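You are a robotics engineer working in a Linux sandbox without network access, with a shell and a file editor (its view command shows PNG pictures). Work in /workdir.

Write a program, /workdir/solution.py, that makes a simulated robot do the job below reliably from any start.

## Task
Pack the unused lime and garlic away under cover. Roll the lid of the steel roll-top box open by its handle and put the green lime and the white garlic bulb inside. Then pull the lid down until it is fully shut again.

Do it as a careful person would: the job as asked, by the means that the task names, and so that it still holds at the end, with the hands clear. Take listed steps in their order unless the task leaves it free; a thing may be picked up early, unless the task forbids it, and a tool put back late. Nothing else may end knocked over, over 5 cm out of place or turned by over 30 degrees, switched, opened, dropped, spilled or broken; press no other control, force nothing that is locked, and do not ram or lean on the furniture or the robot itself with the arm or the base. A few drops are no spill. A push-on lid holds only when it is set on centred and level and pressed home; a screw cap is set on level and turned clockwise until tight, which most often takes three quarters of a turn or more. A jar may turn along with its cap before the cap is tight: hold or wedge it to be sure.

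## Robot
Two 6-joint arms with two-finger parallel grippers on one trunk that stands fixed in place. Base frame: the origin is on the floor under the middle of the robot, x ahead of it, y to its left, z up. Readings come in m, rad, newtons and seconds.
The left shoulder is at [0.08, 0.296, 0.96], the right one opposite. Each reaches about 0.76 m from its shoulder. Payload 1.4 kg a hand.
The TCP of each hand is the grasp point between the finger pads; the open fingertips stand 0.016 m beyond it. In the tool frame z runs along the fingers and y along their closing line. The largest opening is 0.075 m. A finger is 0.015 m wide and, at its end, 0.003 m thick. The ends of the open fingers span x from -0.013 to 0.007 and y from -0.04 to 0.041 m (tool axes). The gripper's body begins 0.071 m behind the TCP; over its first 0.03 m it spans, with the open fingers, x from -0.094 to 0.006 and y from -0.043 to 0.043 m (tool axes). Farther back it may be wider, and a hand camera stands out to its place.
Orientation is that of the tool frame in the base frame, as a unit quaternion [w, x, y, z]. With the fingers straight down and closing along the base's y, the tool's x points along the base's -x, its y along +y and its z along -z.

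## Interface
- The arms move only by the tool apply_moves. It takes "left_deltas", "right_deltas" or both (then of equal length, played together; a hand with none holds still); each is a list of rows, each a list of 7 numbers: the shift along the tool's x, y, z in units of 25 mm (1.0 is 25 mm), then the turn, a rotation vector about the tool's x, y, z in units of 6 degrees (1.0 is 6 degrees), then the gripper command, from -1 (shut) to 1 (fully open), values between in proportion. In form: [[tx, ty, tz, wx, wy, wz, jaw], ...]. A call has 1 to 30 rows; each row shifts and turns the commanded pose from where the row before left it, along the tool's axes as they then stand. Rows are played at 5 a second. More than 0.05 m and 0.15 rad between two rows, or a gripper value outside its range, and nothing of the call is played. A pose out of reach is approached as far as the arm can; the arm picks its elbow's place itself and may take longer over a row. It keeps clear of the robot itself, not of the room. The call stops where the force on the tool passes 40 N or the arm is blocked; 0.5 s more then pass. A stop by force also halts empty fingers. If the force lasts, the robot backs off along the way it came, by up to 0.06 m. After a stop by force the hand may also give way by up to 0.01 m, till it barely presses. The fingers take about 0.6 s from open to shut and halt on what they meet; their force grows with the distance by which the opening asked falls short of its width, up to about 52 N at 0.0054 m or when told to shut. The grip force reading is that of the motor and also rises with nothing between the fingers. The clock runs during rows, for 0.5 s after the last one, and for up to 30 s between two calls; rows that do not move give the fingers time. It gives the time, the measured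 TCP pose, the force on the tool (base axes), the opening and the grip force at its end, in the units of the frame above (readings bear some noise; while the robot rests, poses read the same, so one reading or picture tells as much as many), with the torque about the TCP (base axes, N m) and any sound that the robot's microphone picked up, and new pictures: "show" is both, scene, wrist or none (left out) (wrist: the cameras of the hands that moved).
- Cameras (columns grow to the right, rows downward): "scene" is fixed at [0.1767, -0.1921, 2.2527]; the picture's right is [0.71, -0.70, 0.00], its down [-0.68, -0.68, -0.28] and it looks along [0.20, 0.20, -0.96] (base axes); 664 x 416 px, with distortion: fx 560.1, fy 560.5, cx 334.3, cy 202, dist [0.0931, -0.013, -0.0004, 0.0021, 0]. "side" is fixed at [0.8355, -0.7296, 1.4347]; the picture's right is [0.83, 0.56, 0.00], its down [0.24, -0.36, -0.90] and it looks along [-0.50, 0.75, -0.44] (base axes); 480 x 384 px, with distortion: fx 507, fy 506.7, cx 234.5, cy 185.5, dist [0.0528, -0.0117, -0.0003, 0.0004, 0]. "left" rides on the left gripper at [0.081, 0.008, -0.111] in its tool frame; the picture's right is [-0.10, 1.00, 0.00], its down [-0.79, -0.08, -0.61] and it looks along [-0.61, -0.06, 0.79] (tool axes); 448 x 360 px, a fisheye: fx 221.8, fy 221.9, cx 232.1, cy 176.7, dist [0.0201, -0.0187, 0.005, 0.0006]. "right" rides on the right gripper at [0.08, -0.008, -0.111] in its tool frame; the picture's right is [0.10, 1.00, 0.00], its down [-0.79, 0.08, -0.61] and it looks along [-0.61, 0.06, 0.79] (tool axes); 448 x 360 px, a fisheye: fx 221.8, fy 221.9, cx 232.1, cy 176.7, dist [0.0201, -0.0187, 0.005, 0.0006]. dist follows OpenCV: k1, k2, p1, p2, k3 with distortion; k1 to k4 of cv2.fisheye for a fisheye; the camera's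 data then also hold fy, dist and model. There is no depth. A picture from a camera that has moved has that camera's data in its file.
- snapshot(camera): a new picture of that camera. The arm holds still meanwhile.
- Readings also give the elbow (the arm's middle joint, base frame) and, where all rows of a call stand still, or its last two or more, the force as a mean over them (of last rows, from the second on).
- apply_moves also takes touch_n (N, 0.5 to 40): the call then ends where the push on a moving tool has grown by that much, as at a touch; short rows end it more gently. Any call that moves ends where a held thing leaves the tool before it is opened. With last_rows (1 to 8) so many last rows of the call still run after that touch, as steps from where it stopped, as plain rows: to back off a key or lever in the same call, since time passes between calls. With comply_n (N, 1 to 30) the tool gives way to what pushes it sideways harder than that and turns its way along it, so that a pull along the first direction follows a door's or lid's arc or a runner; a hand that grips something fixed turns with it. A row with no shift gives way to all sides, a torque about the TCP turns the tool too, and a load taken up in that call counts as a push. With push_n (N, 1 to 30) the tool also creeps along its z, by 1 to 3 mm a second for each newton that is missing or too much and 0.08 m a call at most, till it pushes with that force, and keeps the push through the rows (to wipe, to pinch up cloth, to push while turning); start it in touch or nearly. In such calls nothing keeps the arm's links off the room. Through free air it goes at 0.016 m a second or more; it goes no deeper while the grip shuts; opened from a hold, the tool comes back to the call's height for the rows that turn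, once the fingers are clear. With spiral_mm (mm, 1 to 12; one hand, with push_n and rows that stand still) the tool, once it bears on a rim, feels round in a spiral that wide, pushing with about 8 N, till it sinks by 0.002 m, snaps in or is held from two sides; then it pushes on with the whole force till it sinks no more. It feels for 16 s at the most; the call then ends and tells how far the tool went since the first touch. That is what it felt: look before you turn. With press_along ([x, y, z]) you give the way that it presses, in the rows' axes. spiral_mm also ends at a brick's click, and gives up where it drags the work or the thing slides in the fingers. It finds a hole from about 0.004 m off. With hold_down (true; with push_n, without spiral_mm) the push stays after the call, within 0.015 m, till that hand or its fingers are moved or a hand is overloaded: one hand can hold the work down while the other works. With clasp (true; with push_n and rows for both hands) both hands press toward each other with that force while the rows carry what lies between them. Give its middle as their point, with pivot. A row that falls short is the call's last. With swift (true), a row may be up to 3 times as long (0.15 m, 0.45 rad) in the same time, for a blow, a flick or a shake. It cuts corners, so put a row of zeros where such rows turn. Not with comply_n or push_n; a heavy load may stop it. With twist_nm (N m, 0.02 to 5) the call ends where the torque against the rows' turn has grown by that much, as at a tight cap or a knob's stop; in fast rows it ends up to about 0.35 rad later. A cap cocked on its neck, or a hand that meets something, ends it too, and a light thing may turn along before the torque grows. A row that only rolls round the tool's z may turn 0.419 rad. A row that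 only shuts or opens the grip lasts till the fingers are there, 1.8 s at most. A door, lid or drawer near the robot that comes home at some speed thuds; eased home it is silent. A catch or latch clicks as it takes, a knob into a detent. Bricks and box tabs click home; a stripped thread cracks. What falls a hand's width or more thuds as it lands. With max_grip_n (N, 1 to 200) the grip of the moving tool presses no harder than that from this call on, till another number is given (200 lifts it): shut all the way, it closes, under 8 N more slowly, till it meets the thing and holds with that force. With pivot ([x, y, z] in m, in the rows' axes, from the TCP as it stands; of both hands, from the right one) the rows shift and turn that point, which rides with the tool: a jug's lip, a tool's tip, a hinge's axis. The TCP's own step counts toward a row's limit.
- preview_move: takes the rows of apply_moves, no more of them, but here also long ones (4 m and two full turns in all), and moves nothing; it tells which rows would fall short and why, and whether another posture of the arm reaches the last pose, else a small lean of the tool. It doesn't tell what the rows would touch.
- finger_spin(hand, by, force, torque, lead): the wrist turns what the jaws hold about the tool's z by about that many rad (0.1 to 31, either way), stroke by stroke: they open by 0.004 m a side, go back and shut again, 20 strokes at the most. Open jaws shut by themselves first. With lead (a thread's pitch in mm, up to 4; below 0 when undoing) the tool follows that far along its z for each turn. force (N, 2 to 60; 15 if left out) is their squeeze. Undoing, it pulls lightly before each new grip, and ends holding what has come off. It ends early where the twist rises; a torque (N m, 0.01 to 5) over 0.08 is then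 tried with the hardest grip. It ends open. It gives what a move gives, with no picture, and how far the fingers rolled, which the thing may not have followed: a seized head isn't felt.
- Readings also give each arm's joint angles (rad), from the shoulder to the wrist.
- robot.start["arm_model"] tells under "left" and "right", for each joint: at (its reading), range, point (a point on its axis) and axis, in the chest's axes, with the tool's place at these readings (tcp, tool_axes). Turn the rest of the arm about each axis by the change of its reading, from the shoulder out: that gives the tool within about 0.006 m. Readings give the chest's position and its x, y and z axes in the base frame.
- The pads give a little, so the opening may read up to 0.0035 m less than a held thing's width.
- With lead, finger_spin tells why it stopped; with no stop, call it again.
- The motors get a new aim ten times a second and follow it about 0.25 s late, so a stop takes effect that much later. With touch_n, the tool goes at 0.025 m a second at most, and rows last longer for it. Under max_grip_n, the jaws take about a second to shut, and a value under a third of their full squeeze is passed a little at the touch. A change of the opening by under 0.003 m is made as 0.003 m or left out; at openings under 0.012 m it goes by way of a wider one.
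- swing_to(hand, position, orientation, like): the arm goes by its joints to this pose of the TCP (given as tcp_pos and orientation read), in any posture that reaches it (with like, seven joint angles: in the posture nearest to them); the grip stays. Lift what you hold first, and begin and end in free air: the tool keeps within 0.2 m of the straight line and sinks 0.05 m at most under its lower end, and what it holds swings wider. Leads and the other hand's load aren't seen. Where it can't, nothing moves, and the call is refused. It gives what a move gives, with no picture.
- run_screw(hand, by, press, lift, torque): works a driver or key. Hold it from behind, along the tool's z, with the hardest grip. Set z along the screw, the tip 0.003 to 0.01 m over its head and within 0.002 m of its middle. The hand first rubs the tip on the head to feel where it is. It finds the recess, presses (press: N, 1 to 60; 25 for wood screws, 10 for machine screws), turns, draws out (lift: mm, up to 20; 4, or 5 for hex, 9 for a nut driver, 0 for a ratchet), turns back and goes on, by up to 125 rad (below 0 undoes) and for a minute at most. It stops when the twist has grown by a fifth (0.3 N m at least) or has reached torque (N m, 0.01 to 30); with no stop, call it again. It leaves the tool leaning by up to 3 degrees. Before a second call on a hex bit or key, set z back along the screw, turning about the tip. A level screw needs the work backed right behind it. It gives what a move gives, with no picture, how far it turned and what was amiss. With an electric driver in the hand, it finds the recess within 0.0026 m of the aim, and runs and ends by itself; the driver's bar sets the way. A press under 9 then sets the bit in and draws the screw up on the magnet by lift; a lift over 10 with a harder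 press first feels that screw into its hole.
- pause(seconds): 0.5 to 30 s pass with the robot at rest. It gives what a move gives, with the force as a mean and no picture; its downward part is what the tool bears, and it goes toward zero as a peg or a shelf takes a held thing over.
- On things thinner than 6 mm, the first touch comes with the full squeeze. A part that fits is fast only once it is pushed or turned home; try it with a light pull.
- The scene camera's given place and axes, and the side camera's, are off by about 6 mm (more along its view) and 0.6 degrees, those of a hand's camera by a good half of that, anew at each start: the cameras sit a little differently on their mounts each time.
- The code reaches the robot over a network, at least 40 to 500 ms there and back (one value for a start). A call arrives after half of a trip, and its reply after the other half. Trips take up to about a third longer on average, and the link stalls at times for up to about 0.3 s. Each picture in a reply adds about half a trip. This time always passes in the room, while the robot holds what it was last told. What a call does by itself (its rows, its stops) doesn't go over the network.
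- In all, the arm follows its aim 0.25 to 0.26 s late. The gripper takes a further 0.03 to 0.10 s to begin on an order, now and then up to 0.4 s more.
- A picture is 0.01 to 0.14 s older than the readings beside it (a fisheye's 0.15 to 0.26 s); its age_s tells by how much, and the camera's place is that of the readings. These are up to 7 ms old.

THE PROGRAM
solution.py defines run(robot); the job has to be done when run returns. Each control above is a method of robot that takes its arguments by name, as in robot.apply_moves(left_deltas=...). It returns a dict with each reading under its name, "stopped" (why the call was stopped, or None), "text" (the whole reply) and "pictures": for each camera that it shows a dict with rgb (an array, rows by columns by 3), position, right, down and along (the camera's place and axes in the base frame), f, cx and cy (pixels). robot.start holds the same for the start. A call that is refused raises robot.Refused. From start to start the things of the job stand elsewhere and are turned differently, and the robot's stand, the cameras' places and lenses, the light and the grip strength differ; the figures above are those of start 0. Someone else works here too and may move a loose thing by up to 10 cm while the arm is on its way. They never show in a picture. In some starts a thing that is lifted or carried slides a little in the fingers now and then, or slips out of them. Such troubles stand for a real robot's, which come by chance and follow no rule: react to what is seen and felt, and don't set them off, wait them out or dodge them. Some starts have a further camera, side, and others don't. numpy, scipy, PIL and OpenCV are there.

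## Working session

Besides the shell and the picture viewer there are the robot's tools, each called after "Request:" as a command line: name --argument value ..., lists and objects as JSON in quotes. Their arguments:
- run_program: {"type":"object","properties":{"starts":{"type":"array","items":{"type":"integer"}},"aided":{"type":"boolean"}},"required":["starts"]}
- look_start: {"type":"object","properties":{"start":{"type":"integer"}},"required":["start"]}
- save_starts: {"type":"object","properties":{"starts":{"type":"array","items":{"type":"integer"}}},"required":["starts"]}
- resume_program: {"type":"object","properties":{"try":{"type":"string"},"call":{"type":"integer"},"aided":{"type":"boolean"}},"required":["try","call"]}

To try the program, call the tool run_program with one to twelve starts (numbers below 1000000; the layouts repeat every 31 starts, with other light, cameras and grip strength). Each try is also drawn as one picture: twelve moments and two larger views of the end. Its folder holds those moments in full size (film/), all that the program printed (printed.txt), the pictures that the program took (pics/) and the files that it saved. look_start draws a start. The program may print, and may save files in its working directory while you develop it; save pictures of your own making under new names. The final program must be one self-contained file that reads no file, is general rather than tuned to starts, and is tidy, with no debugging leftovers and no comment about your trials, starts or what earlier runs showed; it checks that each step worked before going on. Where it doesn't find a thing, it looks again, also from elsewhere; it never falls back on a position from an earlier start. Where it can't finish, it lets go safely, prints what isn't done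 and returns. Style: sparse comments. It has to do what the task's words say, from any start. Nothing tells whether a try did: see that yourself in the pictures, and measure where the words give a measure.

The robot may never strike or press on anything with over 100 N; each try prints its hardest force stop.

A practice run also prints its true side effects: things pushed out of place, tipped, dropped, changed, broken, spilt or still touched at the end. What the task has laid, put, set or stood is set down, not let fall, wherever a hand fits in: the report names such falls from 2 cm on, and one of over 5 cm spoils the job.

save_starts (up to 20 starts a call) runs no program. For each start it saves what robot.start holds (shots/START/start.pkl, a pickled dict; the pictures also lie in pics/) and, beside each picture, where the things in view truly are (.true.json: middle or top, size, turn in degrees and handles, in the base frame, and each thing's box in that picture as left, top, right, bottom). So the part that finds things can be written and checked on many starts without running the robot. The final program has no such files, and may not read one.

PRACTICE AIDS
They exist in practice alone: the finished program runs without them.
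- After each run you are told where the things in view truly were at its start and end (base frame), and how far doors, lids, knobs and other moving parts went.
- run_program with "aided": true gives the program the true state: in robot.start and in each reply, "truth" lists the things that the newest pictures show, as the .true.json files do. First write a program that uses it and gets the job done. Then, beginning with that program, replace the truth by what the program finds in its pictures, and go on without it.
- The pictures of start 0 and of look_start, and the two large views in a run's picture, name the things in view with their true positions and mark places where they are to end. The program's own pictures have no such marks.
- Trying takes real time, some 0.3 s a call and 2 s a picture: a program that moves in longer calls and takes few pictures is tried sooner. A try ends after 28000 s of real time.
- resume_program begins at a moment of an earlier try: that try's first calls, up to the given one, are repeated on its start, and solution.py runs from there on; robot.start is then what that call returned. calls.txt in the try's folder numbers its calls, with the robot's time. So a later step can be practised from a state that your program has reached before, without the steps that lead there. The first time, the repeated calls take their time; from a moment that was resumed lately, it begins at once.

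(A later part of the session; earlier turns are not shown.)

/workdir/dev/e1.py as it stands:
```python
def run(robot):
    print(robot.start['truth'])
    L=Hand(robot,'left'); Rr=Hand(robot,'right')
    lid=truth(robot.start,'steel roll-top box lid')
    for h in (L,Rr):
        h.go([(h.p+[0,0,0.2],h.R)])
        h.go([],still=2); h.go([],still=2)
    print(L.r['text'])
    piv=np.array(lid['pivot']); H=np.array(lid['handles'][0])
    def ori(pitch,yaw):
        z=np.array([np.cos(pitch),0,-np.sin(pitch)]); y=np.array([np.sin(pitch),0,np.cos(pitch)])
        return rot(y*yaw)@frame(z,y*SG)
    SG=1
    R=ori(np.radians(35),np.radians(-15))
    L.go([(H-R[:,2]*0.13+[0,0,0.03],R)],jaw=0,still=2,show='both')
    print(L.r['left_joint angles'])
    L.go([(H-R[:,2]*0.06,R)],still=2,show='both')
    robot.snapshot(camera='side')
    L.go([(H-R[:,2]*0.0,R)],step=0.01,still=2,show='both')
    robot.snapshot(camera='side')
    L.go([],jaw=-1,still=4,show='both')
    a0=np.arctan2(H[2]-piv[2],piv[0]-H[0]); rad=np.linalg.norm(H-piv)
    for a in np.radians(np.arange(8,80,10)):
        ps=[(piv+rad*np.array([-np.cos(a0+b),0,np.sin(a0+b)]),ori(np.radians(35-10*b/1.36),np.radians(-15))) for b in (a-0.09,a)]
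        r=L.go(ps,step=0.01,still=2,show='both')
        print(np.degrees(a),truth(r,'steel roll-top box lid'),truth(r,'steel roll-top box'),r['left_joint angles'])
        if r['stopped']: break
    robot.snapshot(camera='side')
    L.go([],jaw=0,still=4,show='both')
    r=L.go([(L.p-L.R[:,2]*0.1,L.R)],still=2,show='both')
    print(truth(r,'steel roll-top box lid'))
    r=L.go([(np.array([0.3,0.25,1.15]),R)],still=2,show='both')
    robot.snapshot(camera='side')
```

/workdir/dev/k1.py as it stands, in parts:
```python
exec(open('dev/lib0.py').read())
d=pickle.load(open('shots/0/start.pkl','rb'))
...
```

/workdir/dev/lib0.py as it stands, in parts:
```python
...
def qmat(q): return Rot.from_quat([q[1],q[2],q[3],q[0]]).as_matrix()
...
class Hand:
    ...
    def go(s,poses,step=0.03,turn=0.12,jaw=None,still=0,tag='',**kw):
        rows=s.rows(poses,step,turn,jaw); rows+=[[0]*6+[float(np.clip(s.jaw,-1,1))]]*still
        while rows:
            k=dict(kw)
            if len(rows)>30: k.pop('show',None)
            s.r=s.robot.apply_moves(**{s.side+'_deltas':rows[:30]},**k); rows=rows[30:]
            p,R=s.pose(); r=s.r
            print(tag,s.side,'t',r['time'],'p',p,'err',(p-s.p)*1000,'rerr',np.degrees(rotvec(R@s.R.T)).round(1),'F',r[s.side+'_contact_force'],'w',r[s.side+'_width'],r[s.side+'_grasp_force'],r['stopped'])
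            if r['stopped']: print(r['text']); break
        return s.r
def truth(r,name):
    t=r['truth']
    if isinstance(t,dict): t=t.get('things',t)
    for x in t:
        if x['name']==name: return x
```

```bash
cd /workdir; ls runs/003_start0 runs/003_start0/*/ | head -80; cut -c1-300 runs/003_start0/printed.txt | head -70; cat runs/003_start0/calls.txt | cut -c1-200 | head
```

```text
runs/003_start0:
calls.txt
film
film.png
pics
printed.txt
solution.py

runs/003_start0/film/:
00_0s.png
01_12s.png
02_14s.png
03_17s.png
04_19s.png
05_23s.png
06_25s.png
07_29s.png
08_30s.png
09_35s.png
10_37s.png
11_40s.png

runs/003_start0/pics/:
000_left.json
000_left.png
000_right.json
000_right.png
000_scene.json
000_scene.png
000_side.json
000_side.png
008_left.json
008_left.png
008_scene.json
008_scene.png
009_left.json
009_left.png
009_scene.json
009_scene.png
010_side.json
010_side.png
011_left.json
011_left.png
011_scene.json
011_scene.png
012_side.json
012_side.png
013_left.json
013_left.png
013_scene.json
013_scene.png
014_left.json
014_left.png
014_scene.json
014_scene.png
015_left.json
015_left.png
015_scene.json
015_scene.png
016_left.json
016_left.png
016_scene.json
016_scene.png
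017_left.json
017_left.png
017_scene.json
017_scene.png
018_left.json
018_left.png
018_scene.json
018_scene.png
019_left.json
019_left.png
019_scene.json
019_scene.png
020_left.json
020_left.png
020_scene.json
020_scene.png
021_left.json
[{'name': 'steel roll-top box lid', 'centre': [0.54, 0.047, 1.026], 'handles': [[0.449, 0.047, 0.963]], 'moves': 'turns', 'axis': [0.0, 1.0, 0.0], 'pivot': [0.65, 0.047, 0.92], 'now': -0.0, 'shut_open': [0.0, 78.0]}, {'name': 'lime', 'centre': [0.424, 0.18, 0.933], 'size': [0.059, 0.048, 0.046], 'ya
 left t 1.8 p [0.299  0.2472 1.0347] err [ -1.1   1.4 -49.8] rerr [-0.  -0.2  0.1] F [-2.3, 0.5, -2.4] w 0.075 0.1 None
 left t 2.8 p [0.2989 0.247  1.0347] err [ -1.2   1.2 -49.8] rerr [-0.  -0.1 -0. ] F [-2.9, 0.6, -2.0] w 0.075 0.0 None
 left t 3.8 p [0.2989 0.247  1.0347] err [ -1.2   1.2 -49.8] rerr [-0.  -0.1 -0. ] F [-2.5, 1.6, -2.0] w 0.075 0.0 None
 right t 5.6 p [ 0.2936 -0.3747  1.0352] err [  0.2   1.  -48.7] rerr [-0.1 -0.3 -0. ] F [-0.6, 0.3, -0.1] w 0.075 0.1 None
 right t 6.6 p [ 0.2936 -0.3747  1.0352] err [  0.2   1.  -48.7] rerr [-0.1 -0.3 -0. ] F [-1.4, 1.2, -0.5] w 0.075 0.1 None
 right t 7.6 p [ 0.2936 -0.3747  1.0352] err [  0.2   1.  -48.7] rerr [-0.1 -0.3 -0. ] F [-1.3, 0.6, -0.9] w 0.075 0.1 None
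time: 3.8
left_tcp_pos: [0.2989, 0.247, 1.0347]
left_orientation: [0.004, 0.0, 1.0, 0.002]
left_contact_force: [-2.5, 1.6, -2.0]
left_mean force: [-2.95, 0.96, -2.38]
left_torque: [-0.01, -0.04, -0.04]
left_width: 0.075
left_grasp_force: 0.0
left_joint angles: [0.188, 0.072, 0.0, 1.532, 1.529, 1.576, 0.188]
left_elbow: [0.098, 0.2929, 1.2229]
right_tcp_pos: [0.2935, -0.3755, 0.8839]
right_orientation: [0.003, 0.001, 1.0, 0.002]
right_contact_force: [0.3, 0.3, -0.2]
right_mean force: [0.13, 0.41, -0.1]
right_torque: [0.01, 0.01, 0.03]
right_width: 0.075
right_grasp_force: 0.1
right_joint angles: [-0.269, 0.129, 0.0, 2.077, 0.932, 1.566, -0.267]
right_elbow: [0.1119, -0.314, 1.2221]
left joints allow a turn about the tool's z of: [2.269, -1.92]
chest position: [-0.0, -0.0001, 0.96]
chest axes: [[1.0, 0.0, 0.0], [0.0, 1.0, 0.0], [0.0, 0.0, 1.0]]
 left t 11.8 p [0.3464 0.0811 1.0158] err [  0.2612   0.4535 -49.2242] rerr [ 0.3 -0.2  0.4] F [1.8, -2.1, 1.1] w 0.038 0.0 None
[0.986, -0.225, 0.0, 2.257, 0.246, 2.124, -0.977]
 left t 13.7 p [0.4002 0.0628 0.9497] err [ -1.3256   0.2709 -46.5419] rerr [-0.2 -0.3  0.1] F [-1.1, 0.2, 0.5] w 0.038 0.1 None
 left t 15.2 p [0.4127 0.0525 0.9481] err [-36.3   5.5 -14.9] rerr [-0.7 -1.5 -0.4] F [-0.5, -0.1, 0.6] w 0.038 0.0 stopped in row 4 (left hand): the force on the tool passed its limit at 40 N (the readings are from after the stop); the commanded pose is now the measured one
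time: 15.2
left_tcp_pos: [0.4127, 0.0525, 0.9481]
left_orientation: [0.418, 0.661, 0.573, 0.245]
left_contact_force: [-0.5, -0.1, 0.6]
left_torque: [0.05, 0.02, 0.05]
left_width: 0.038
left_grasp_force: 0.0
left_joint angles: [0.864, 0.112, 0.0, 2.265, -0.178, 2.021, -1.08]
left_elbow: [0.0919, 0.2621, 1.2221]
right_tcp_pos: [0.2938, -0.3746, 1.0353]
right_orientation: [0.006, 0.0, 1.0, 0.001]
right_contact_force: [-0.2, 0.4, 0.4]
right_torque: [0.05, -0.02, -0.01]
right_width: 0.075
right_grasp_force: 0.1
right_joint angles: [-0.265, 0.068, 0.0, 1.532, 1.529, 1.566, -0.265]
right_elbow: [0.0971, -0.31, 1.2229]
left joints allow a turn about the tool's z of: [0.873, -3.142]
chest position: [-0.0, -0.0001, 0.96]
chest axes: [[1.0, 0.0, 0.0], [0.0, 1.0, 0.0], [0.0, 0.0, 1.0]]
stops so far: 1, the hardest at 40 N
stopped in row 4 (left hand): the force on the tool passed its limit at 40 N (the readings are from after the stop); the commanded pose is now the measured one
 left t 17.3 p [0.4125 0.0522 0.9481] err [-36.5   5.2 -14.9] rerr [-0.7 -1.5 -0.4] F [0.1, -0.5, 0.7] w 0.0 39.6 None
 left t 19.1 p [0.4177 0.0536 0.9678] err [-39.2406   6.6    -22.7553] rerr [-0.  -0.5 -0.2] F [-1.3, -0.3, -2.2] w 0.0 40.4 None
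8.0 {'name': 'steel roll-top box lid', 'centre': [0.54, 0.047, 1.026], 'handles': [[0.449, 0.047, 0.963]], 'moves': 'turns', 'axis': [0.0, 1.0, 0.0], 'pivot': [0.65, 0.047, 0.92], 'now': -0.0, 'shut_open': [0.0, 78.0]} {'name': 'steel roll-top box', 'centre': [0.606, 0.047, 1.002], 'size': [0.38, 0.
 left t 21.0 p [0.4322 0.0535 1.0002] err [-39.9254   6.5    -22.8078] rerr [-0.2 -0.5 -0.5] F [-1.0, -0.6, -3.0] w 0.0 40.0 None
18.0 {'name': 'steel roll-top box lid', 'centre': [0.54, 0.047, 1.026], 'handles': [[0.449, 0.047, 0.963]], 'moves': 'turns', 'axis': [0.0, 1.0, 0.0], 'pivot': [0.65, 0.047, 0.92], 'now': -0.0, 'shut_open': [0.0, 78.0]} {'name': 'steel roll-top box', 'centre': [0.606, 0.047, 1.002], 'size': [0.38, 0
 left t 22.9 p [0.4522 0.0543 1.037 ] err [-40.5148   7.3    -15.3305] rerr [-0.8 -1.5 -0.1] F [-3.4, 2.0, -1.5] w 0.0 40.4 None
28.0 {'name': 'steel roll-top box lid', 'centre': [0.54, 0.047, 1.026], 'handles': [[0.449, 0.047, 0.963]], 'moves': 'turns', 'axis': [0.0, 1.0, 0.0], 'pivot': [0.65, 0.047, 0.92], 'now': -0.0, 'shut_open': [0.0, 78.0]} {'name': 'steel roll-top box', 'centre': [0.606, 0.047, 1.002], 'size': [0.38, 0
 left t 24.8 p [0.4769 0.0542 1.0651] err [-41.1833   7.2    -12.5324] rerr [-0.9 -1.5 -0.3] F [-3.8, 2.9, -2.0] w 0.0 40.1 None
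38.0 {'name': 'steel roll-top box lid', 'centre': [0.54, 0.047, 1.026], 'handles': [[0.449, 0.047, 0.963]], 'moves': 'turns', 'axis': [0.0, 1.0, 0.0], 'pivot': [0.65, 0.047, 0.92], 'now': -0.0, 'shut_open': [0.0, 78.0]} {'name': 'steel roll-top box', 'centre': [0.606, 0.047, 1.002], 'size': [0.38, 0
 left t 26.7 p [0.5056 0.0538 1.0856] err [-41.86     6.8    -12.5447] rerr [-0.9 -1.5 -0.1] F [-3.1, 1.7, -2.2] w 0.0 40.3 None
48.00000000000001 {'name': 'steel roll-top box lid', 'centre': [0.54, 0.047, 1.026], 'handles': [[0.449, 0.047, 0.963]], 'moves': 'turns', 'axis': [0.0, 1.0, 0.0], 'pivot': [0.65, 0.047, 0.92], 'now': -0.0, 'shut_open': [0.0, 78.0]} {'name': 'steel roll-top box', 'centre': [0.606, 0.047, 1.002], 'si
 left t 28.6 p [0.5373 0.0537 1.1025] err [-42.6523   6.7    -10.7442] rerr [-0.9 -1.3 -0.5] F [-4.2, 2.2, -3.0] w 0.0 40.1 None
58.00000000000001 {'name': 'steel roll-top box lid', 'centre': [0.54, 0.047, 1.026], 'handles': [[0.449, 0.047, 0.963]], 'moves': 'turns', 'axis': [0.0, 1.0, 0.0], 'pivot': [0.65, 0.047, 0.92], 'now': -0.0, 'shut_open': [0.0, 78.0]} {'name': 'steel roll-top box', 'centre': [0.606, 0.047, 1.002], 'si
 left t 30.4 p [0.5723 0.0537 1.112 ] err [-42.273   6.7   -10.472] rerr [-1.  -1.6  0. ] F [-5.3, 1.9, -2.5] w 0.0 40.2 None
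68.0 {'name': 'steel roll-top box lid', 'centre': [0.54, 0.047, 1.026], 'handles': [[0.449, 0.047, 0.963]], 'moves': 'turns', 'axis': [0.0, 1.0, 0.0], 'pivot': [0.65, 0.047, 0.92], 'now': -0.0, 'shut_open': [0.0, 78.0]} {'name': 'steel roll-top box', 'centre': [0.606, 0.047, 1.002], 'size': [0.38, 0
1 1.8 s apply_moves
2 2.8 s apply_moves
3 3.8 s apply_moves
4 5.6 s apply_moves
5 6.6 s apply_moves
6 7.6 s apply_moves
7 11.8 s apply_moves
8 13.7 s apply_moves
9 13.9 s snapshot
10 15.2 s apply_moves
```

View /workdir/runs/003_start0/film.png

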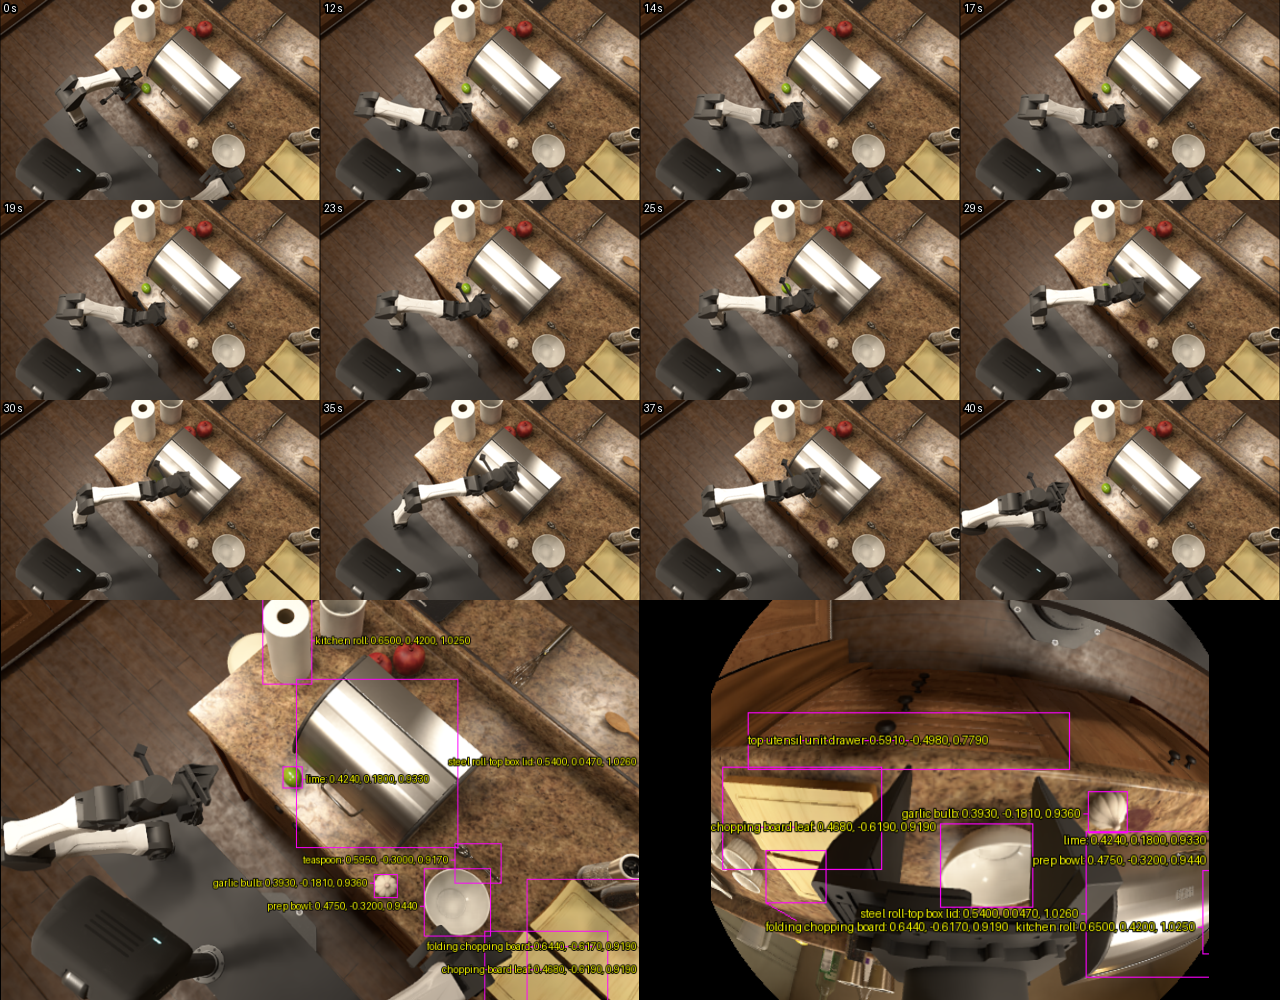

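```bash
cd /workdir; cat > dev/mont.py <<'E'
import sys,cv2,numpy as np,glob,os
out,cols,scale=sys.argv[1],int(sys.argv[2]),float(sys.argv[3])
fs=[f for a in sys.argv[4:] for f in sorted(glob.glob(a))]
ims=[cv2.imread(f) for f in fs]
ims=[cv2.putText(cv2.resize(i,None,fx=scale,fy=scale,interpolation=cv2.INTER_CUBIC if scale>1 else cv2.INTER_AREA),f.split('/')[1][-9:]+' '+os.path.basename(f)[:-4],(4,14),0,0.45,(0,255,255),1) for i,f in zip(ims,fs)]
H=max(i.shape[0] for i in ims);W=max(i.shape[1] for i in ims)
R=(len(ims)+cols-1)//cols
M=np.zeros((R*H,cols*W,3),np.uint8)
for k,i in enumerate(ims): M[k//cols*H:k//cols*H+i.shape[0],k%cols*W:k%cols*W+i.shape[1]]=i
cv2.imwrite(out,M)
E
R=runs/003_start0/pics; python3 dev/mont.py dev/v.png 3 1 $R/008_left.png $R/009_left.png $R/010_side.png $R/014_left.png $R/024_left.png $R/025_left.png $R/026_side.png
```

```text
(no output)
```

View /workdir/dev/v.png

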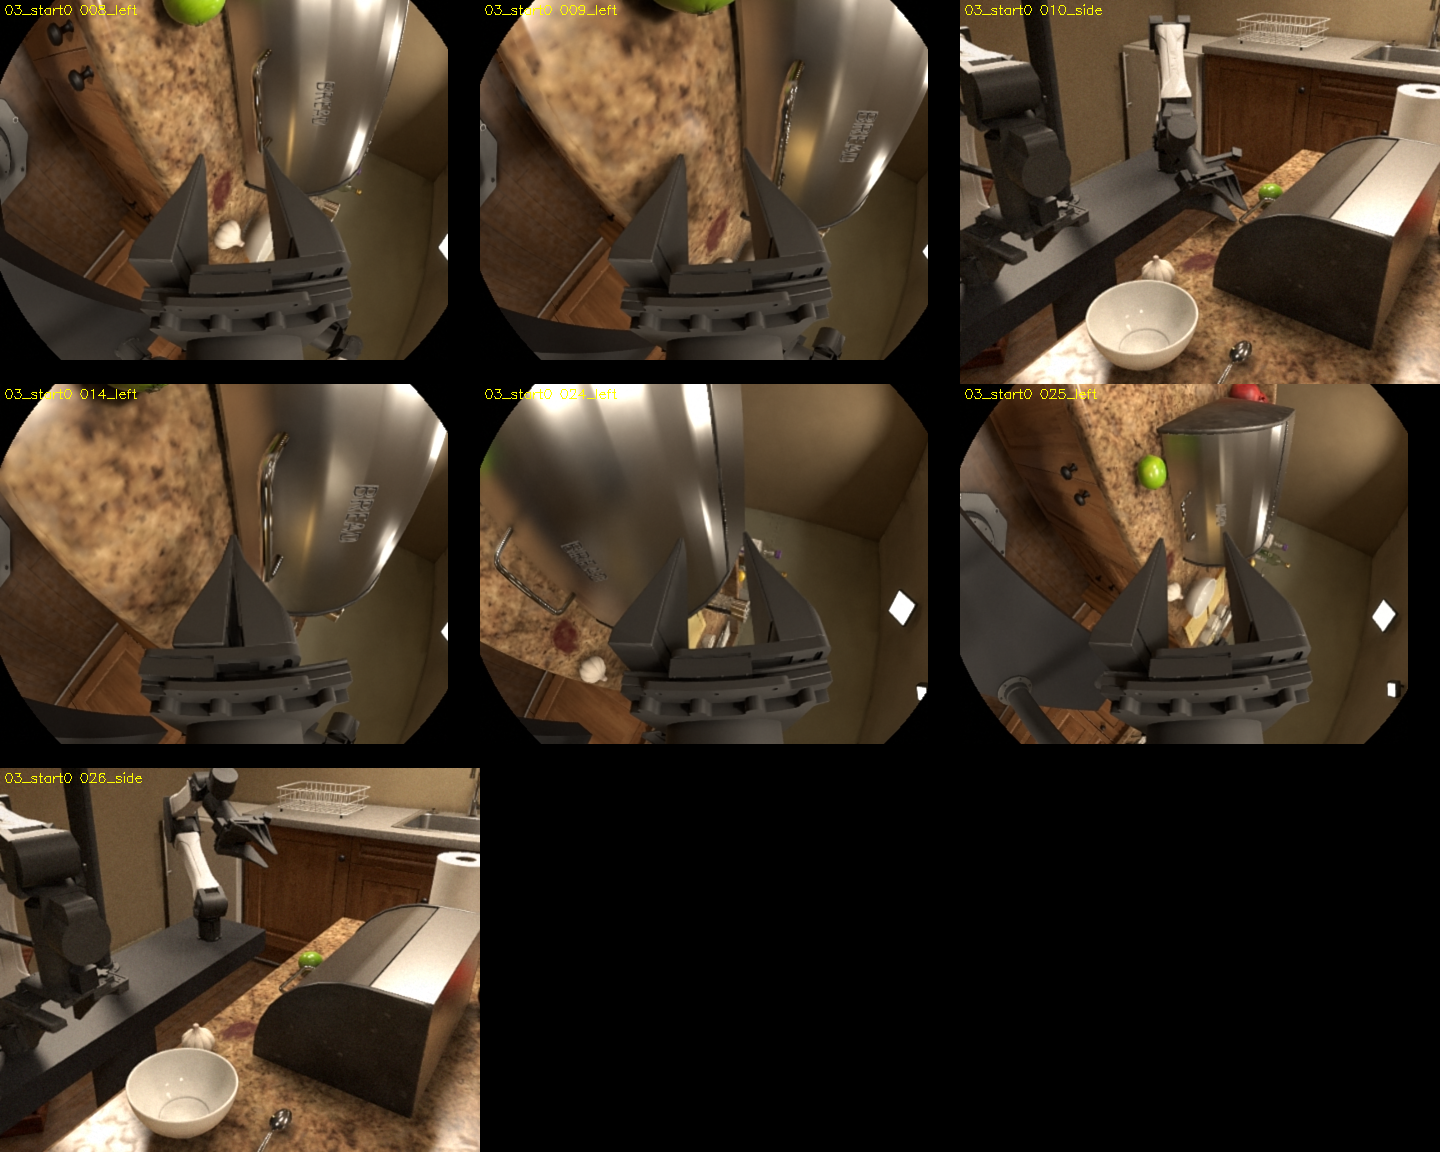

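```bash
cd /workdir; python3 - <<'E'
s=open('dev/lib0.py').read()
s=s.replace("if r['stopped']: print(r['text']); break","if r['stopped']: s.p,s.R=p,R; break")
s=s.replace("""            print(tag,s.side,'t'""","""            extra=[l for l in r['text'].split('\\n') if not l.startswith(('left','right','chest','time'))]
            if extra: print('   ##',extra)
            print(tag,s.side,'t'""").replace("(p-s.p)*1000,","((p-s.p)*1000).round(1),")
open('dev/lib0.py','w').write(s)
s=open('dev/e1.py').read()
s=s.replace("[0,0,0.2]","[0,0,0.13]").replace("        h.go([],still=2); h.go([],still=2)\n","").replace("    print(robot.start['truth'])\n","").replace("    print(L.r['text'])\n","")
s=s.replace("truth(r,'steel roll-top box lid'),truth(r,'steel roll-top box'),r['left_joint angles']","truth(r,'steel roll-top box lid')['now'],truth(r,'steel roll-top box lid')['handles'],truth(r,'steel roll-top box')['centre'],r['left_joint angles']")
s=s.replace("1.15]),R)","1.15]),R)")
open('dev/e1.py','w').write(s)
E
cat dev/lib0.py dev/e1.py > solution.py
```

```text
(no output)
```

Request:
run_program --starts '[0]' --aided true

```text
start 0: the program ran to its end; ended at 37 s after 21 calls; force stops 0; side effects: none; picture: runs/004_start0/film.png
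truly, at the start (base frame, m): steel roll-top box lid middle [0.54, 0.047, 1.026], turned to -0.0 degrees (shut 0.0, open 78.0); lime middle [0.424, 0.18, 0.933], turned -107.0 degrees; garlic bulb middle [0.393, -0.181, 0.936], turned -43.0 degrees; prep bowl middle [0.475, -0.32, 0.944], turned 90.0 degrees; chopping board leaf middle [0.468, -0.619, 0.919], turned to -0.0 degrees (shut 180.0, open 0.0); teaspoon middle [0.595, -0.3, 0.917], turned 94.0 degrees; top utensil unit drawer middle [0.591, -0.498, 0.779], slid to 0.0 (shut 0.0, open 0.47); left pantry cupboard door middle [0.395, 0.323, 0.51], turned to 0.0 degrees (shut 0.0, open 108.0); steel roll-top box middle [0.606, 0.047, 1.002], turned -90.0 degrees; second utensil unit drawer middle [0.591, -0.498, 0.635], slid to 0.0 (shut 0.0, open 0.47); kitchen roll middle [0.65, 0.42, 1.025], turned 90.0 degrees; folding chopping board middle [0.644, -0.617, 0.919], turned 90.0 degrees
truly, at the end (base frame, m): steel roll-top box lid middle [0.725, 0.038, 1.059], turned to 71.2 degrees (shut 0.0, open 78.0); lime middle [0.424, 0.18, 0.933], turned -107.0 degrees; bread bin top [0.626, 0.042, 0.92], turned -92.0 degrees; garlic bulb middle [0.393, -0.181, 0.936], turned -43.0 degrees; prep bowl middle [0.475, -0.32, 0.944], turned 90.0 degrees; chopping board leaf middle [0.468, -0.619, 0.919], turned to -0.0 degrees (shut 180.0, open 0.0); teaspoon middle [0.595, -0.3, 0.917], turned 94.0 degrees; top utensil unit drawer middle [0.591, -0.498, 0.779], slid to 0.0 (shut 0.0, open 0.47); kitchen roll middle [0.65, 0.42, 1.025], turned 90.0 degrees; folding chopping board middle [0.644, -0.617, 0.919], turned 90.0 degrees; steel roll-top box middle [0.617, 0.043, 1.002], turned -92.0 degrees
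truly, parts that move: steel roll-top box lid turns from 0 (shut) to 78 (open) degrees: -0 at the start, -0 to 71.2 on the way, 71.2 at the end; chopping board leaf turns from 180 (shut) to 0 (open) degrees: -0 at the start, -0 to -0 on the way, -0 at the end; top utensil unit drawer slides from 0 (shut) to 470 (open) mm: 0 at the start, 0 to 0 on the way, 0 at the end; left pantry cupboard door turns from 0 (shut) to 108 (open) degrees: 0 at the start, 0 to 0 on the way, 0 at the end; second utensil unit drawer slides from 0 (shut) to 470 (open) mm: 0 at the start, 0 to 0 on the way, 0 at the end
 t 13.7 p [0.4516 0.0477 0.9695] err [2.6 0.7 6.5] rerr [-0.9 -1.1  0.3] F [-2.0, 1.6, 0.8] w 0.0071 51.6 None
 left t 15.6 p [0.4524 0.0467 0.9742] err [ -4.5  -0.3 -16.4] rerr [-0.2  2.4 -0.1] F [-1.6, 3.5, -6.8] w 0.0071 52.1 None
8.0 1.1 [[0.45, 0.047, 0.967]] [0.606, 0.047, 1.002] [0.782, 0.178, 0.0, 2.033, 0.019, 1.941, -1.103]
 left t 17.5 p [0.4589 0.0491 0.991 ] err [-13.2   2.1 -32. ] rerr [0.2 5.9 0.3] F [-4.2, 1.1, -5.4] w 0.0074 51.9 None
18.0 5.9 [[0.455, 0.047, 0.984]] [0.606, 0.047, 1.002] [0.761, 0.18, 0.0, 1.93, 0.159, 1.916, -1.096]
 left t 19.3 p [0.4705 0.05   1.0161] err [-22.2   3.  -36.2] rerr [0.4 7.8 0.4] F [-9.8, 3.8, -4.0] w 0.0074 51.6 None
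28.0 13.6 [[0.465, 0.047, 1.009]] [0.606, 0.047, 1.002] [0.737, 0.188, 0.0, 1.808, 0.276, 1.895, -1.107]
 left t 21.2 p [0.504  0.0506 1.065 ] err [-14.1   3.6 -12.6] rerr [0.  3.8 0.5] F [-8.5, 4.1, -1.1] w 0.0074 51.5 None
38.0 30.2 [[0.498, 0.047, 1.059]] [0.606, 0.047, 1.002] [0.693, 0.225, 0.0, 1.644, 0.307, 1.895, -1.18]
 left t 23.1 p [0.5364 0.051  1.0934] err [-11.1   4.   -4.7] rerr [0.  2.4 0.9] F [-5.6, 2.7, -1.0] w 0.0071 51.8 None
48.00000000000001 42.3 [[0.53, 0.047, 1.087]] [0.606, 0.047, 1.002] [0.651, 0.304, 0.0, 1.468, 0.354, 1.881, -1.227]
 left t 25.0 p [0.574  0.0513 1.1149] err [-6.   4.3  1.7] rerr [-0.2  0.8  1. ] F [-3.6, 1.4, 0.4] w 0.0071 52.0 None
58.00000000000001 54.2 [[0.568, 0.047, 1.108]] [0.606, 0.047, 1.002] [0.606, 0.41, 0.0, 1.283, 0.375, 1.859, -1.276]
 left t 26.9 p [0.6055 0.0507 1.1255] err [-9.1  3.7  3. ] rerr [0.3 1.4 0.8] F [-11.0, 5.2, -3.3] w 0.0069 52.3 None
68.0 63.1 [[0.598, 0.046, 1.119]] [0.606, 0.047, 1.003] [0.569, 0.532, 0.0, 1.068, 0.452, 1.829, -1.307]
 left t 28.7 p [0.644  0.0465 1.1314] err [-6.3 -0.5  5.9] rerr [-0.1  0.1 -0. ] F [-7.9, 4.0, -3.6] w 0.0069 52.2 None
78.0 71.2 [[0.637, 0.042, 1.124]] [0.617, 0.043, 1.002] [0.532, 0.689, 0.0, 0.833, 0.48, 1.792, -1.346]
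 left t 30.9 p [0.6436 0.0462 1.1321] err [-6.7 -0.8  6.6] rerr [-0.2 -0.  -0. ] F [2.6, -1.6, 1.1] w 0.0377 0.1 None
 left t 32.9 p [0.5669 0.073  1.1646] err [ 4.2  0.1 -1.8] rerr [ 0.1  0.3 -0.2] F [5.3, -2.7, 3.4] w 0.0377 0.2 None
{'name': 'steel roll-top box lid', 'centre': [0.725, 0.038, 1.059], 'handles': [[0.637, 0.042, 1.124]], 'moves': 'turns', 'axis': [0.04, 1.0, 0.0], 'pivot': [0.661, 0.041, 0.92], 'now': 71.2, 'shut_open': [0.0, 78.0]}
 left t 36.1 p [0.3024 0.2488 1.1525] err [ 2.4 -1.2  2.5] rerr [-0.4 -0.4  0.2] F [-0.4, -2.6, 1.4] w 0.0377 0.0 None
```

```bash
cd /workdir; head -8 runs/004_start0/printed.txt; R=runs/004_start0/pics; ls $R/*.png | tr '\n' ' '; python3 dev/mont.py dev/v.png 3 1 $R/004_left.png $R/005_left.png $R/007_left.png $R/008_side.png $R/012_left.png $R/017_left.png $R/018_side.png $R/020_left.png $R/021_left.png $R/022_side.png
```

```text
 left t 1.6 p [0.2991 0.2473 1.0118] err [-1.   1.5 -2.7] rerr [-0.   0.6  0.1] F [-1.8, 0.2, -3.4] w 0.075 0.1 None
 right t 3.2 p [ 0.2931 -0.3751  1.0114] err [-0.3  0.6 -2.5] rerr [0.1 0.6 0. ] F [-3.5, 1.4, -4.0] w 0.075 0.1 None
 left t 7.4 p [0.3481 0.082  1.0646] err [ 2.   1.4 -0.4] rerr [0.1 0.1 0.6] F [1.0, -1.1, 1.3] w 0.038 0.1 None
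[0.979, -0.244, 0.0, 2.073, 0.452, 2.117, -0.974]
 left t 9.3 p [0.4019 0.0629 1.0016] err [0.4 0.4 5.4] rerr [-0.6 -0.3  0.3] F [-0.9, -0.6, 1.6] w 0.038 0.1 None
 left t 11.9 p [0.4462 0.0496 0.9619] err [-2.8  2.6 -1.1] rerr [0.2 0.3 0.3] F [-2.5, 1.6, -0.2] w 0.038 0.0 None
 left t 13.7 p [0.4516 0.0477 0.9695] err [2.6 0.7 6.5] rerr [-0.9 -1.1  0.3] F [-2.0, 1.6, 0.8] w 0.0071 51.6 None
 left t 15.6 p [0.4524 0.0467 0.9742] err [ -4.5  -0.3 -16.4] rerr [-0.2  2.4 -0.1] F [-1.6, 3.5, -6.8] w 0.0071 52.1 None
runs/004_start0/pics/000_left.png runs/004_start0/pics/000_right.png runs/004_start0/pics/000_scene.png runs/004_start0/pics/000_side.png runs/004_start0/pics/003_left.png runs/004_start0/pics/003_scene.png runs/004_start0/pics/004_left.png runs/004_start0/pics/004_scene.png runs/004_start0/pics/005_side.png runs/004_start0/pics/006_left.png runs/004_start0/pics/006_scene.png runs/004_start0/pics/007_side.png runs/004_start0/pics/008_left.png runs/004_start0/pics/008_scene.png runs/004_start0/pics/009_left.png runs/004_start0/pics/009_scene.png runs/004_start0/pics/010_left.png runs/004_start0/pics/010_scene.png runs/004_start0/pics/011_left.png runs/004_start0/pics/011_scene.png runs/004_start0/pics/012_left.png runs/004_start0/pics/012_scene.png runs/004_start0/pics/013_left.png runs/004_start0/pics/013_scene.png runs/004_start0/pics/014_left.png runs/004_start0/pics/014_scene.png runs/004_start0/pics/015_left.png runs/004_start0/pics/015_scene.png runs/004_start0/pics/016_left.png runs/004_start0/pics/016_scene.png runs/004_start0/pics/017_side.png runs/004_start0/pics/018_left.png runs/004_start0/pics/018_scene.png runs/004_start0/pics/019_left.png runs/004_start0/pics/019_scene.png runs/004_start0/pics/020_left.png runs/004_start0/pics/020_scene.png runs/004_start0/pics/021_side.png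 
```

View /workdir/dev/v.png

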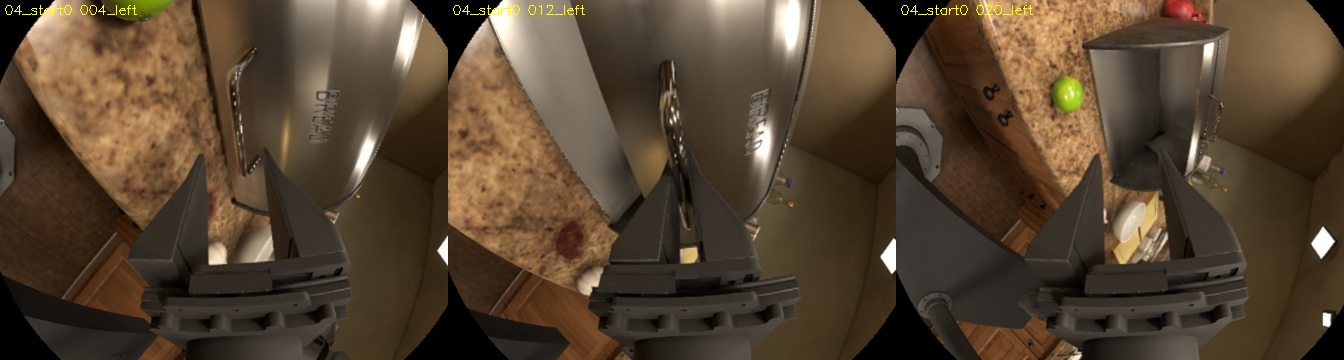

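View /workdir/runs/004_start0/pics/021_scene.png

```text
The path /workdir/runs/004_start0/pics/021_scene.png does not exist. Please provide a valid path.
```

```bash
cd /workdir; R=runs/004_start0/pics; python3 dev/mont.py dev/v.png 3 1 $R/007_side.png $R/017_side.png $R/021_side.png $R/016_left.png $R/019_left.png $R/020_scene.png
```

```text
(no output)
```

View /workdir/dev/v.png

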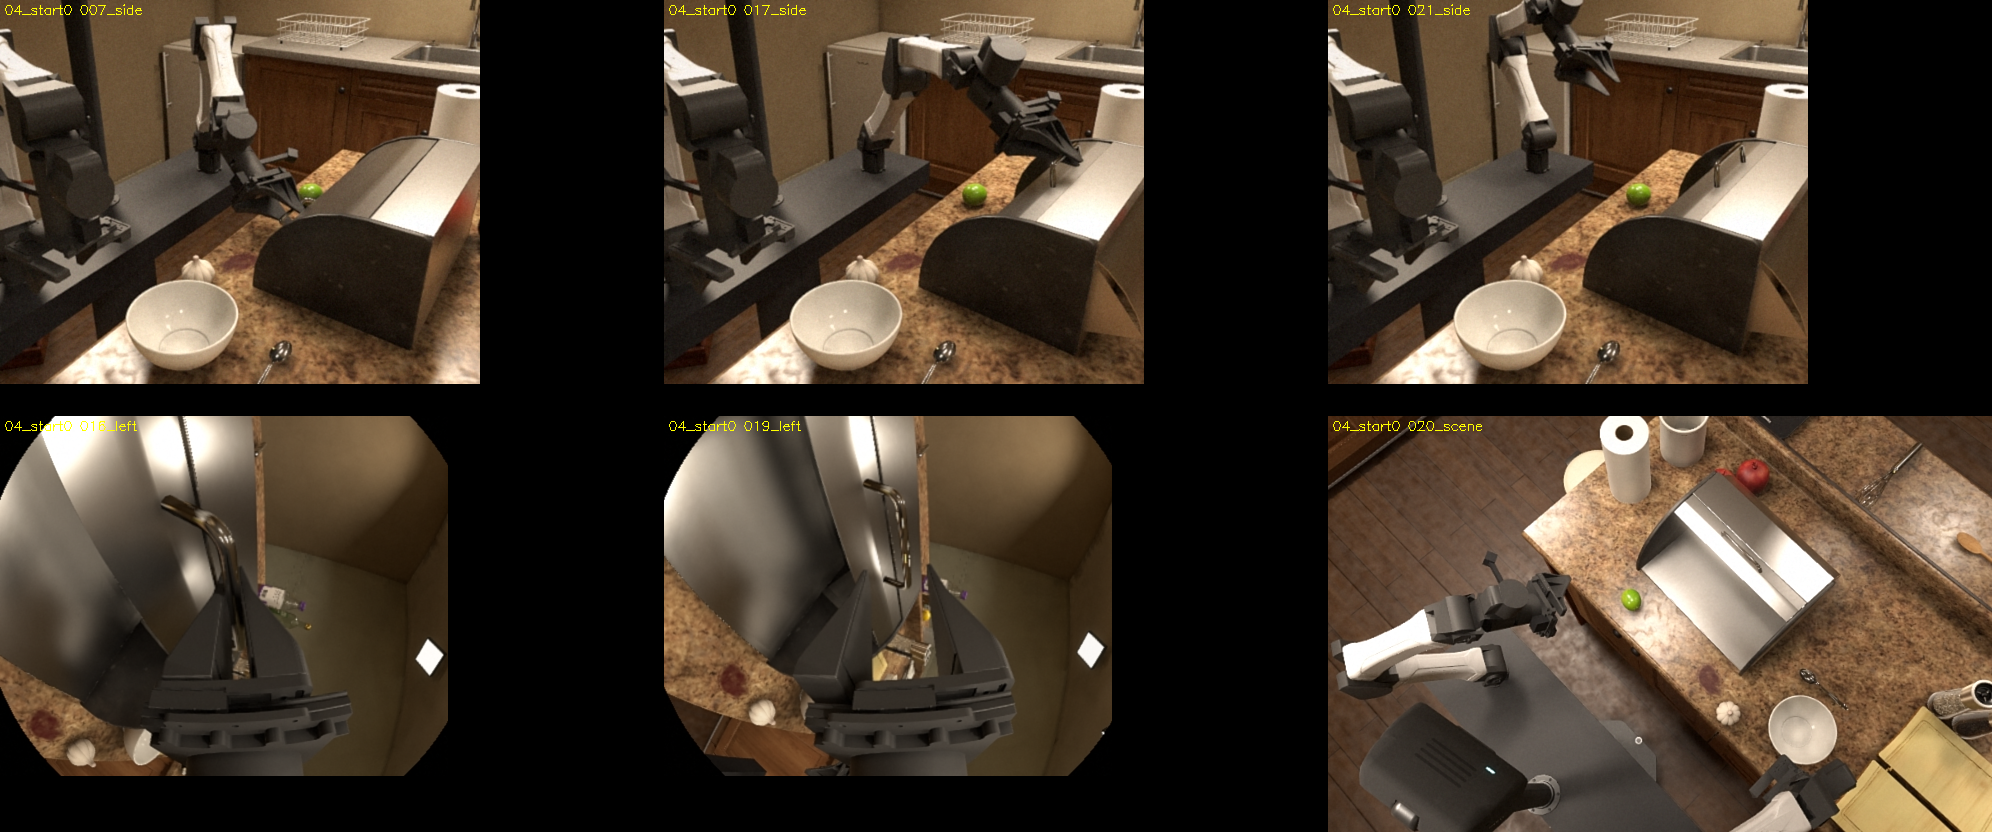

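```bash
cd /workdir; cat > dev/cam.py <<'E'
import json
def loadpic(f):
    p=json.load(open(f[:-4]+'.json'))
    for k in('position','right','down','along','dist'): p[k]=np.array(p[k],float)
    p['rgb']=cv2.imread(f)[...,::-1].copy(); return p
def project(pic,P):
    c=(np.asarray(P)-pic['position'])@np.array([pic['right'],pic['down'],pic['along']]).T
    x,y,z=c[...,0],c[...,1],c[...,2]; k=pic['dist']
    if pic['model']=='fisheye':
        r=np.hypot(x,y)+1e-12; t=np.arctan2(r,z); t2=t*t
        s=t*(1+t2*(k[0]+t2*(k[1]+t2*(k[2]+t2*k[3]))))/r; u,v=x*s,y*s
    else:
        x=x/z;y=y/z;r2=x*x+y*y; s=1+r2*(k[0]+r2*(k[1]+r2*k[4]))
        u=x*s+2*k[2]*x*y+k[3]*(r2+2*x*x); v=y*s+k[2]*(r2+2*y*y)+2*k[3]*x*y
    return np.stack([u*pic['f']+pic['cx'],v*pic['fy']+pic['cy']],-1)
E
python3 - <<'E'
exec(open('dev/lib0.py').read());exec(open('dev/cam.py').read())
a=loadpic('shots/2/pics/000_scene.png')['rgb'][50:370,340:640]
b=loadpic('runs/004_start0/pics/003_left.png')['rgb'][0:240,180:420]
c=loadpic('runs/004_start0/pics/020_left.png')['rgb'][0:210,160:370]
d=loadpic('runs/004_start0/pics/020_scene.png')['rgb'][40:270,290:520]
f=lambda i:cv2.resize(i[...,::-1],(750,750),interpolation=cv2.INTER_CUBIC)
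cv2.imwrite('dev/v.png',np.vstack([np.hstack([f(a),f(b)]),np.hstack([f(c),f(d)])]))
E
```

```text
(no output)
```

View /workdir/dev/v.png

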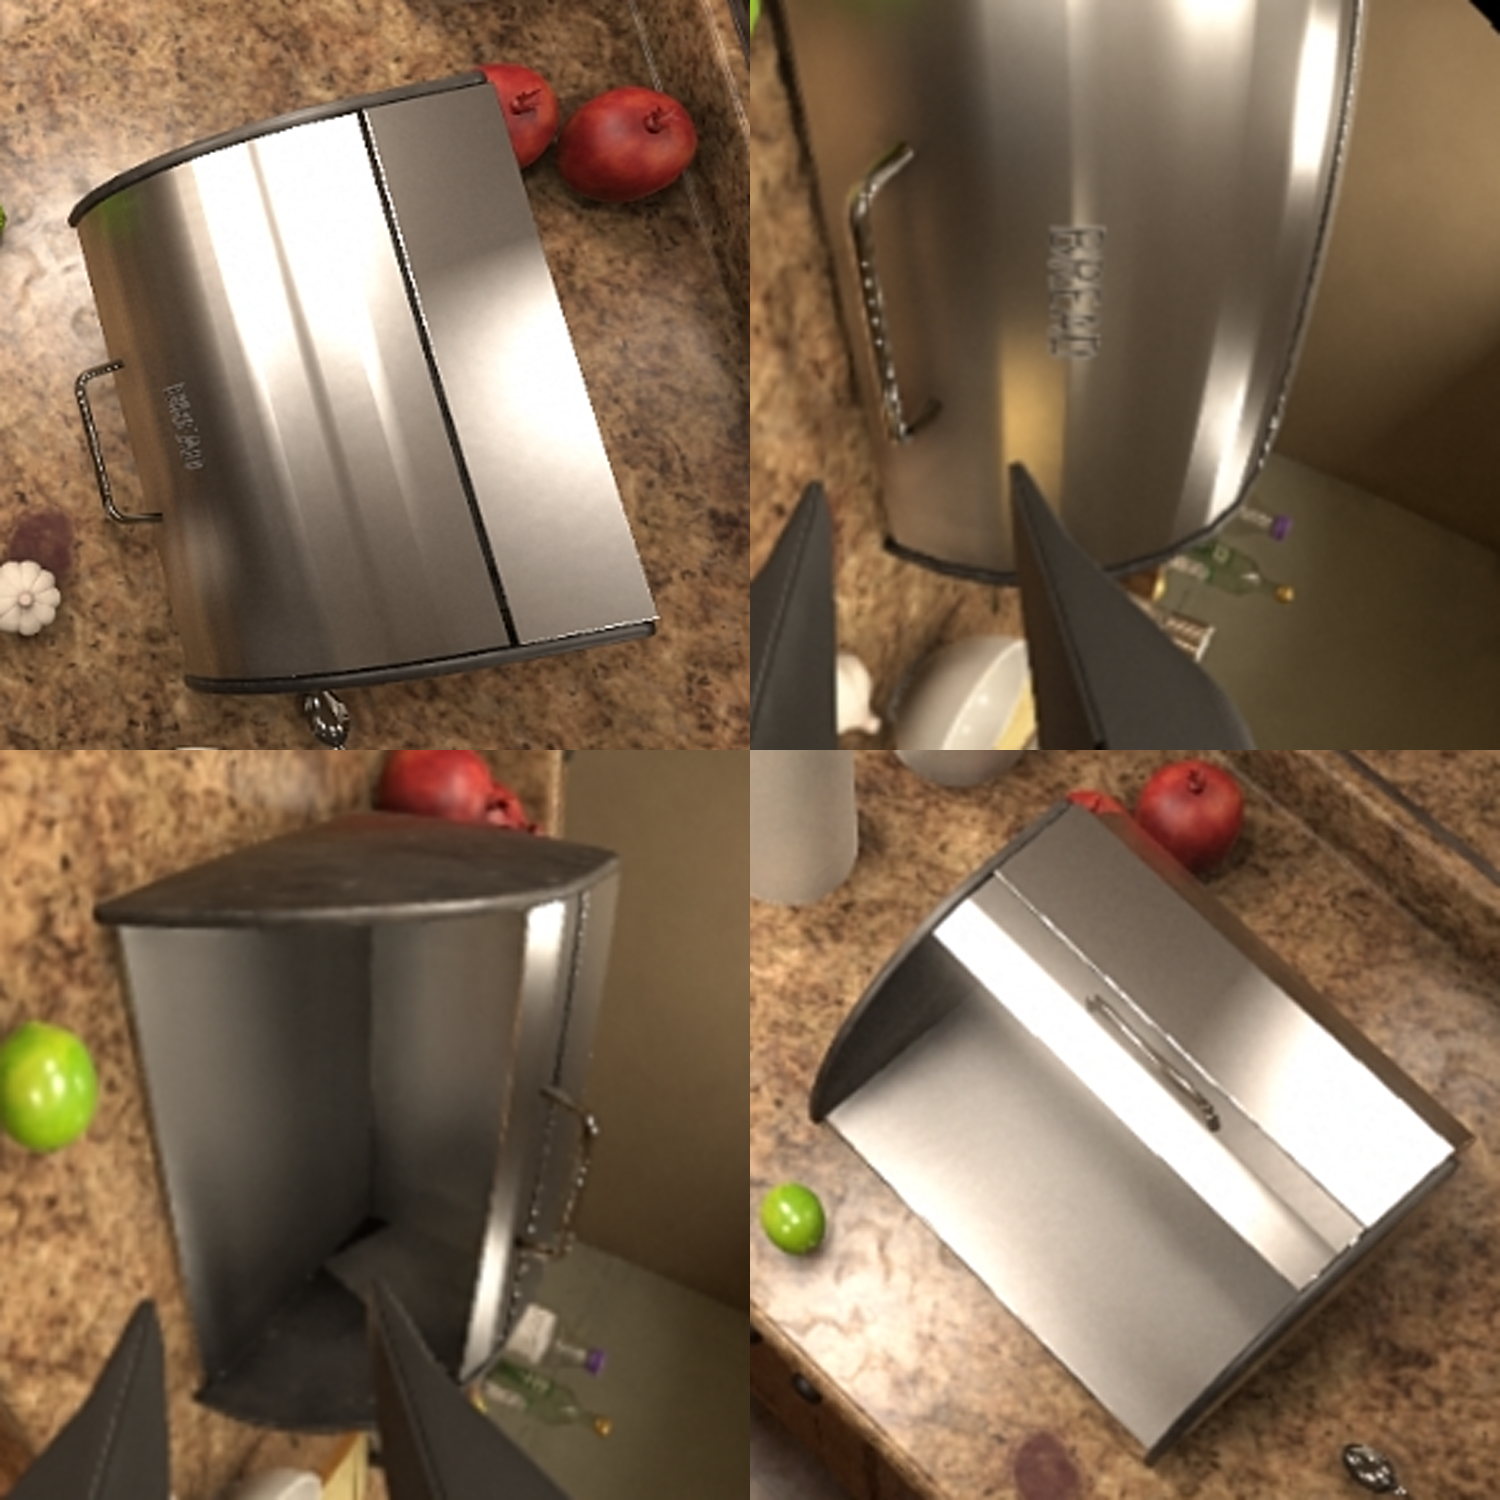

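```bash
cd /workdir; python3 - <<'E'
exec(open('dev/lib0.py').read());exec(open('dev/cam.py').read())
out=[]
for s,cam,side in [(18,'scene','left'),(29,'scene','left'),(9,'side','left'),(16,'side','left'),(8,'side','left'),(4,'side','right'),(27,'scene','left'),(22,'side','left')]:
    d=pickle.load(open(f'shots/{s}/start.pkl','rb')); pic=d['pictures'][cam]
    p=np.array(d[side+'_tcp_pos']);R=qmat(d[side+'_orientation'])
    c=project(pic,p+R@[-0.02,0,-0.11]); rad=int(0.17*pic['f']/np.linalg.norm(p-pic['position']))
    k=200/rad
    M=np.array([[k,0,200-k*c[0]],[0,k,200-k*c[1]]]); im=cv2.warpAffine((255*(pic['rgb'][...,::-1]/255.)**0.6).astype(np.uint8),M,(400,400),flags=cv2.INTER_CUBIC)
    def pr(P): return tuple((project(pic,p+R@np.array(P))*k+M[:,2]).astype(int))
    for z in(-0.071,-0.101):
        Q=[(-0.094,-0.043,z),(0.006,-0.043,z),(0.006,0.043,z),(-0.094,0.043,z)]
        for i in range(4): cv2.line(im,pr(Q[i]),pr(Q[i-1]),(0,255,0),1)
    for P in[(0,0.04,0.016),(0,-0.04,0.016),(0.081,0,-0.111),(-0.0433,0,-0.167)]: cv2.circle(im,pr(P),3,(0,0,255),-1)
    out.append(im)
cv2.imwrite('dev/v.png',np.vstack([np.hstack(out[:4]),np.hstack(out[4:])]))
E
```

```text
(no output)
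```

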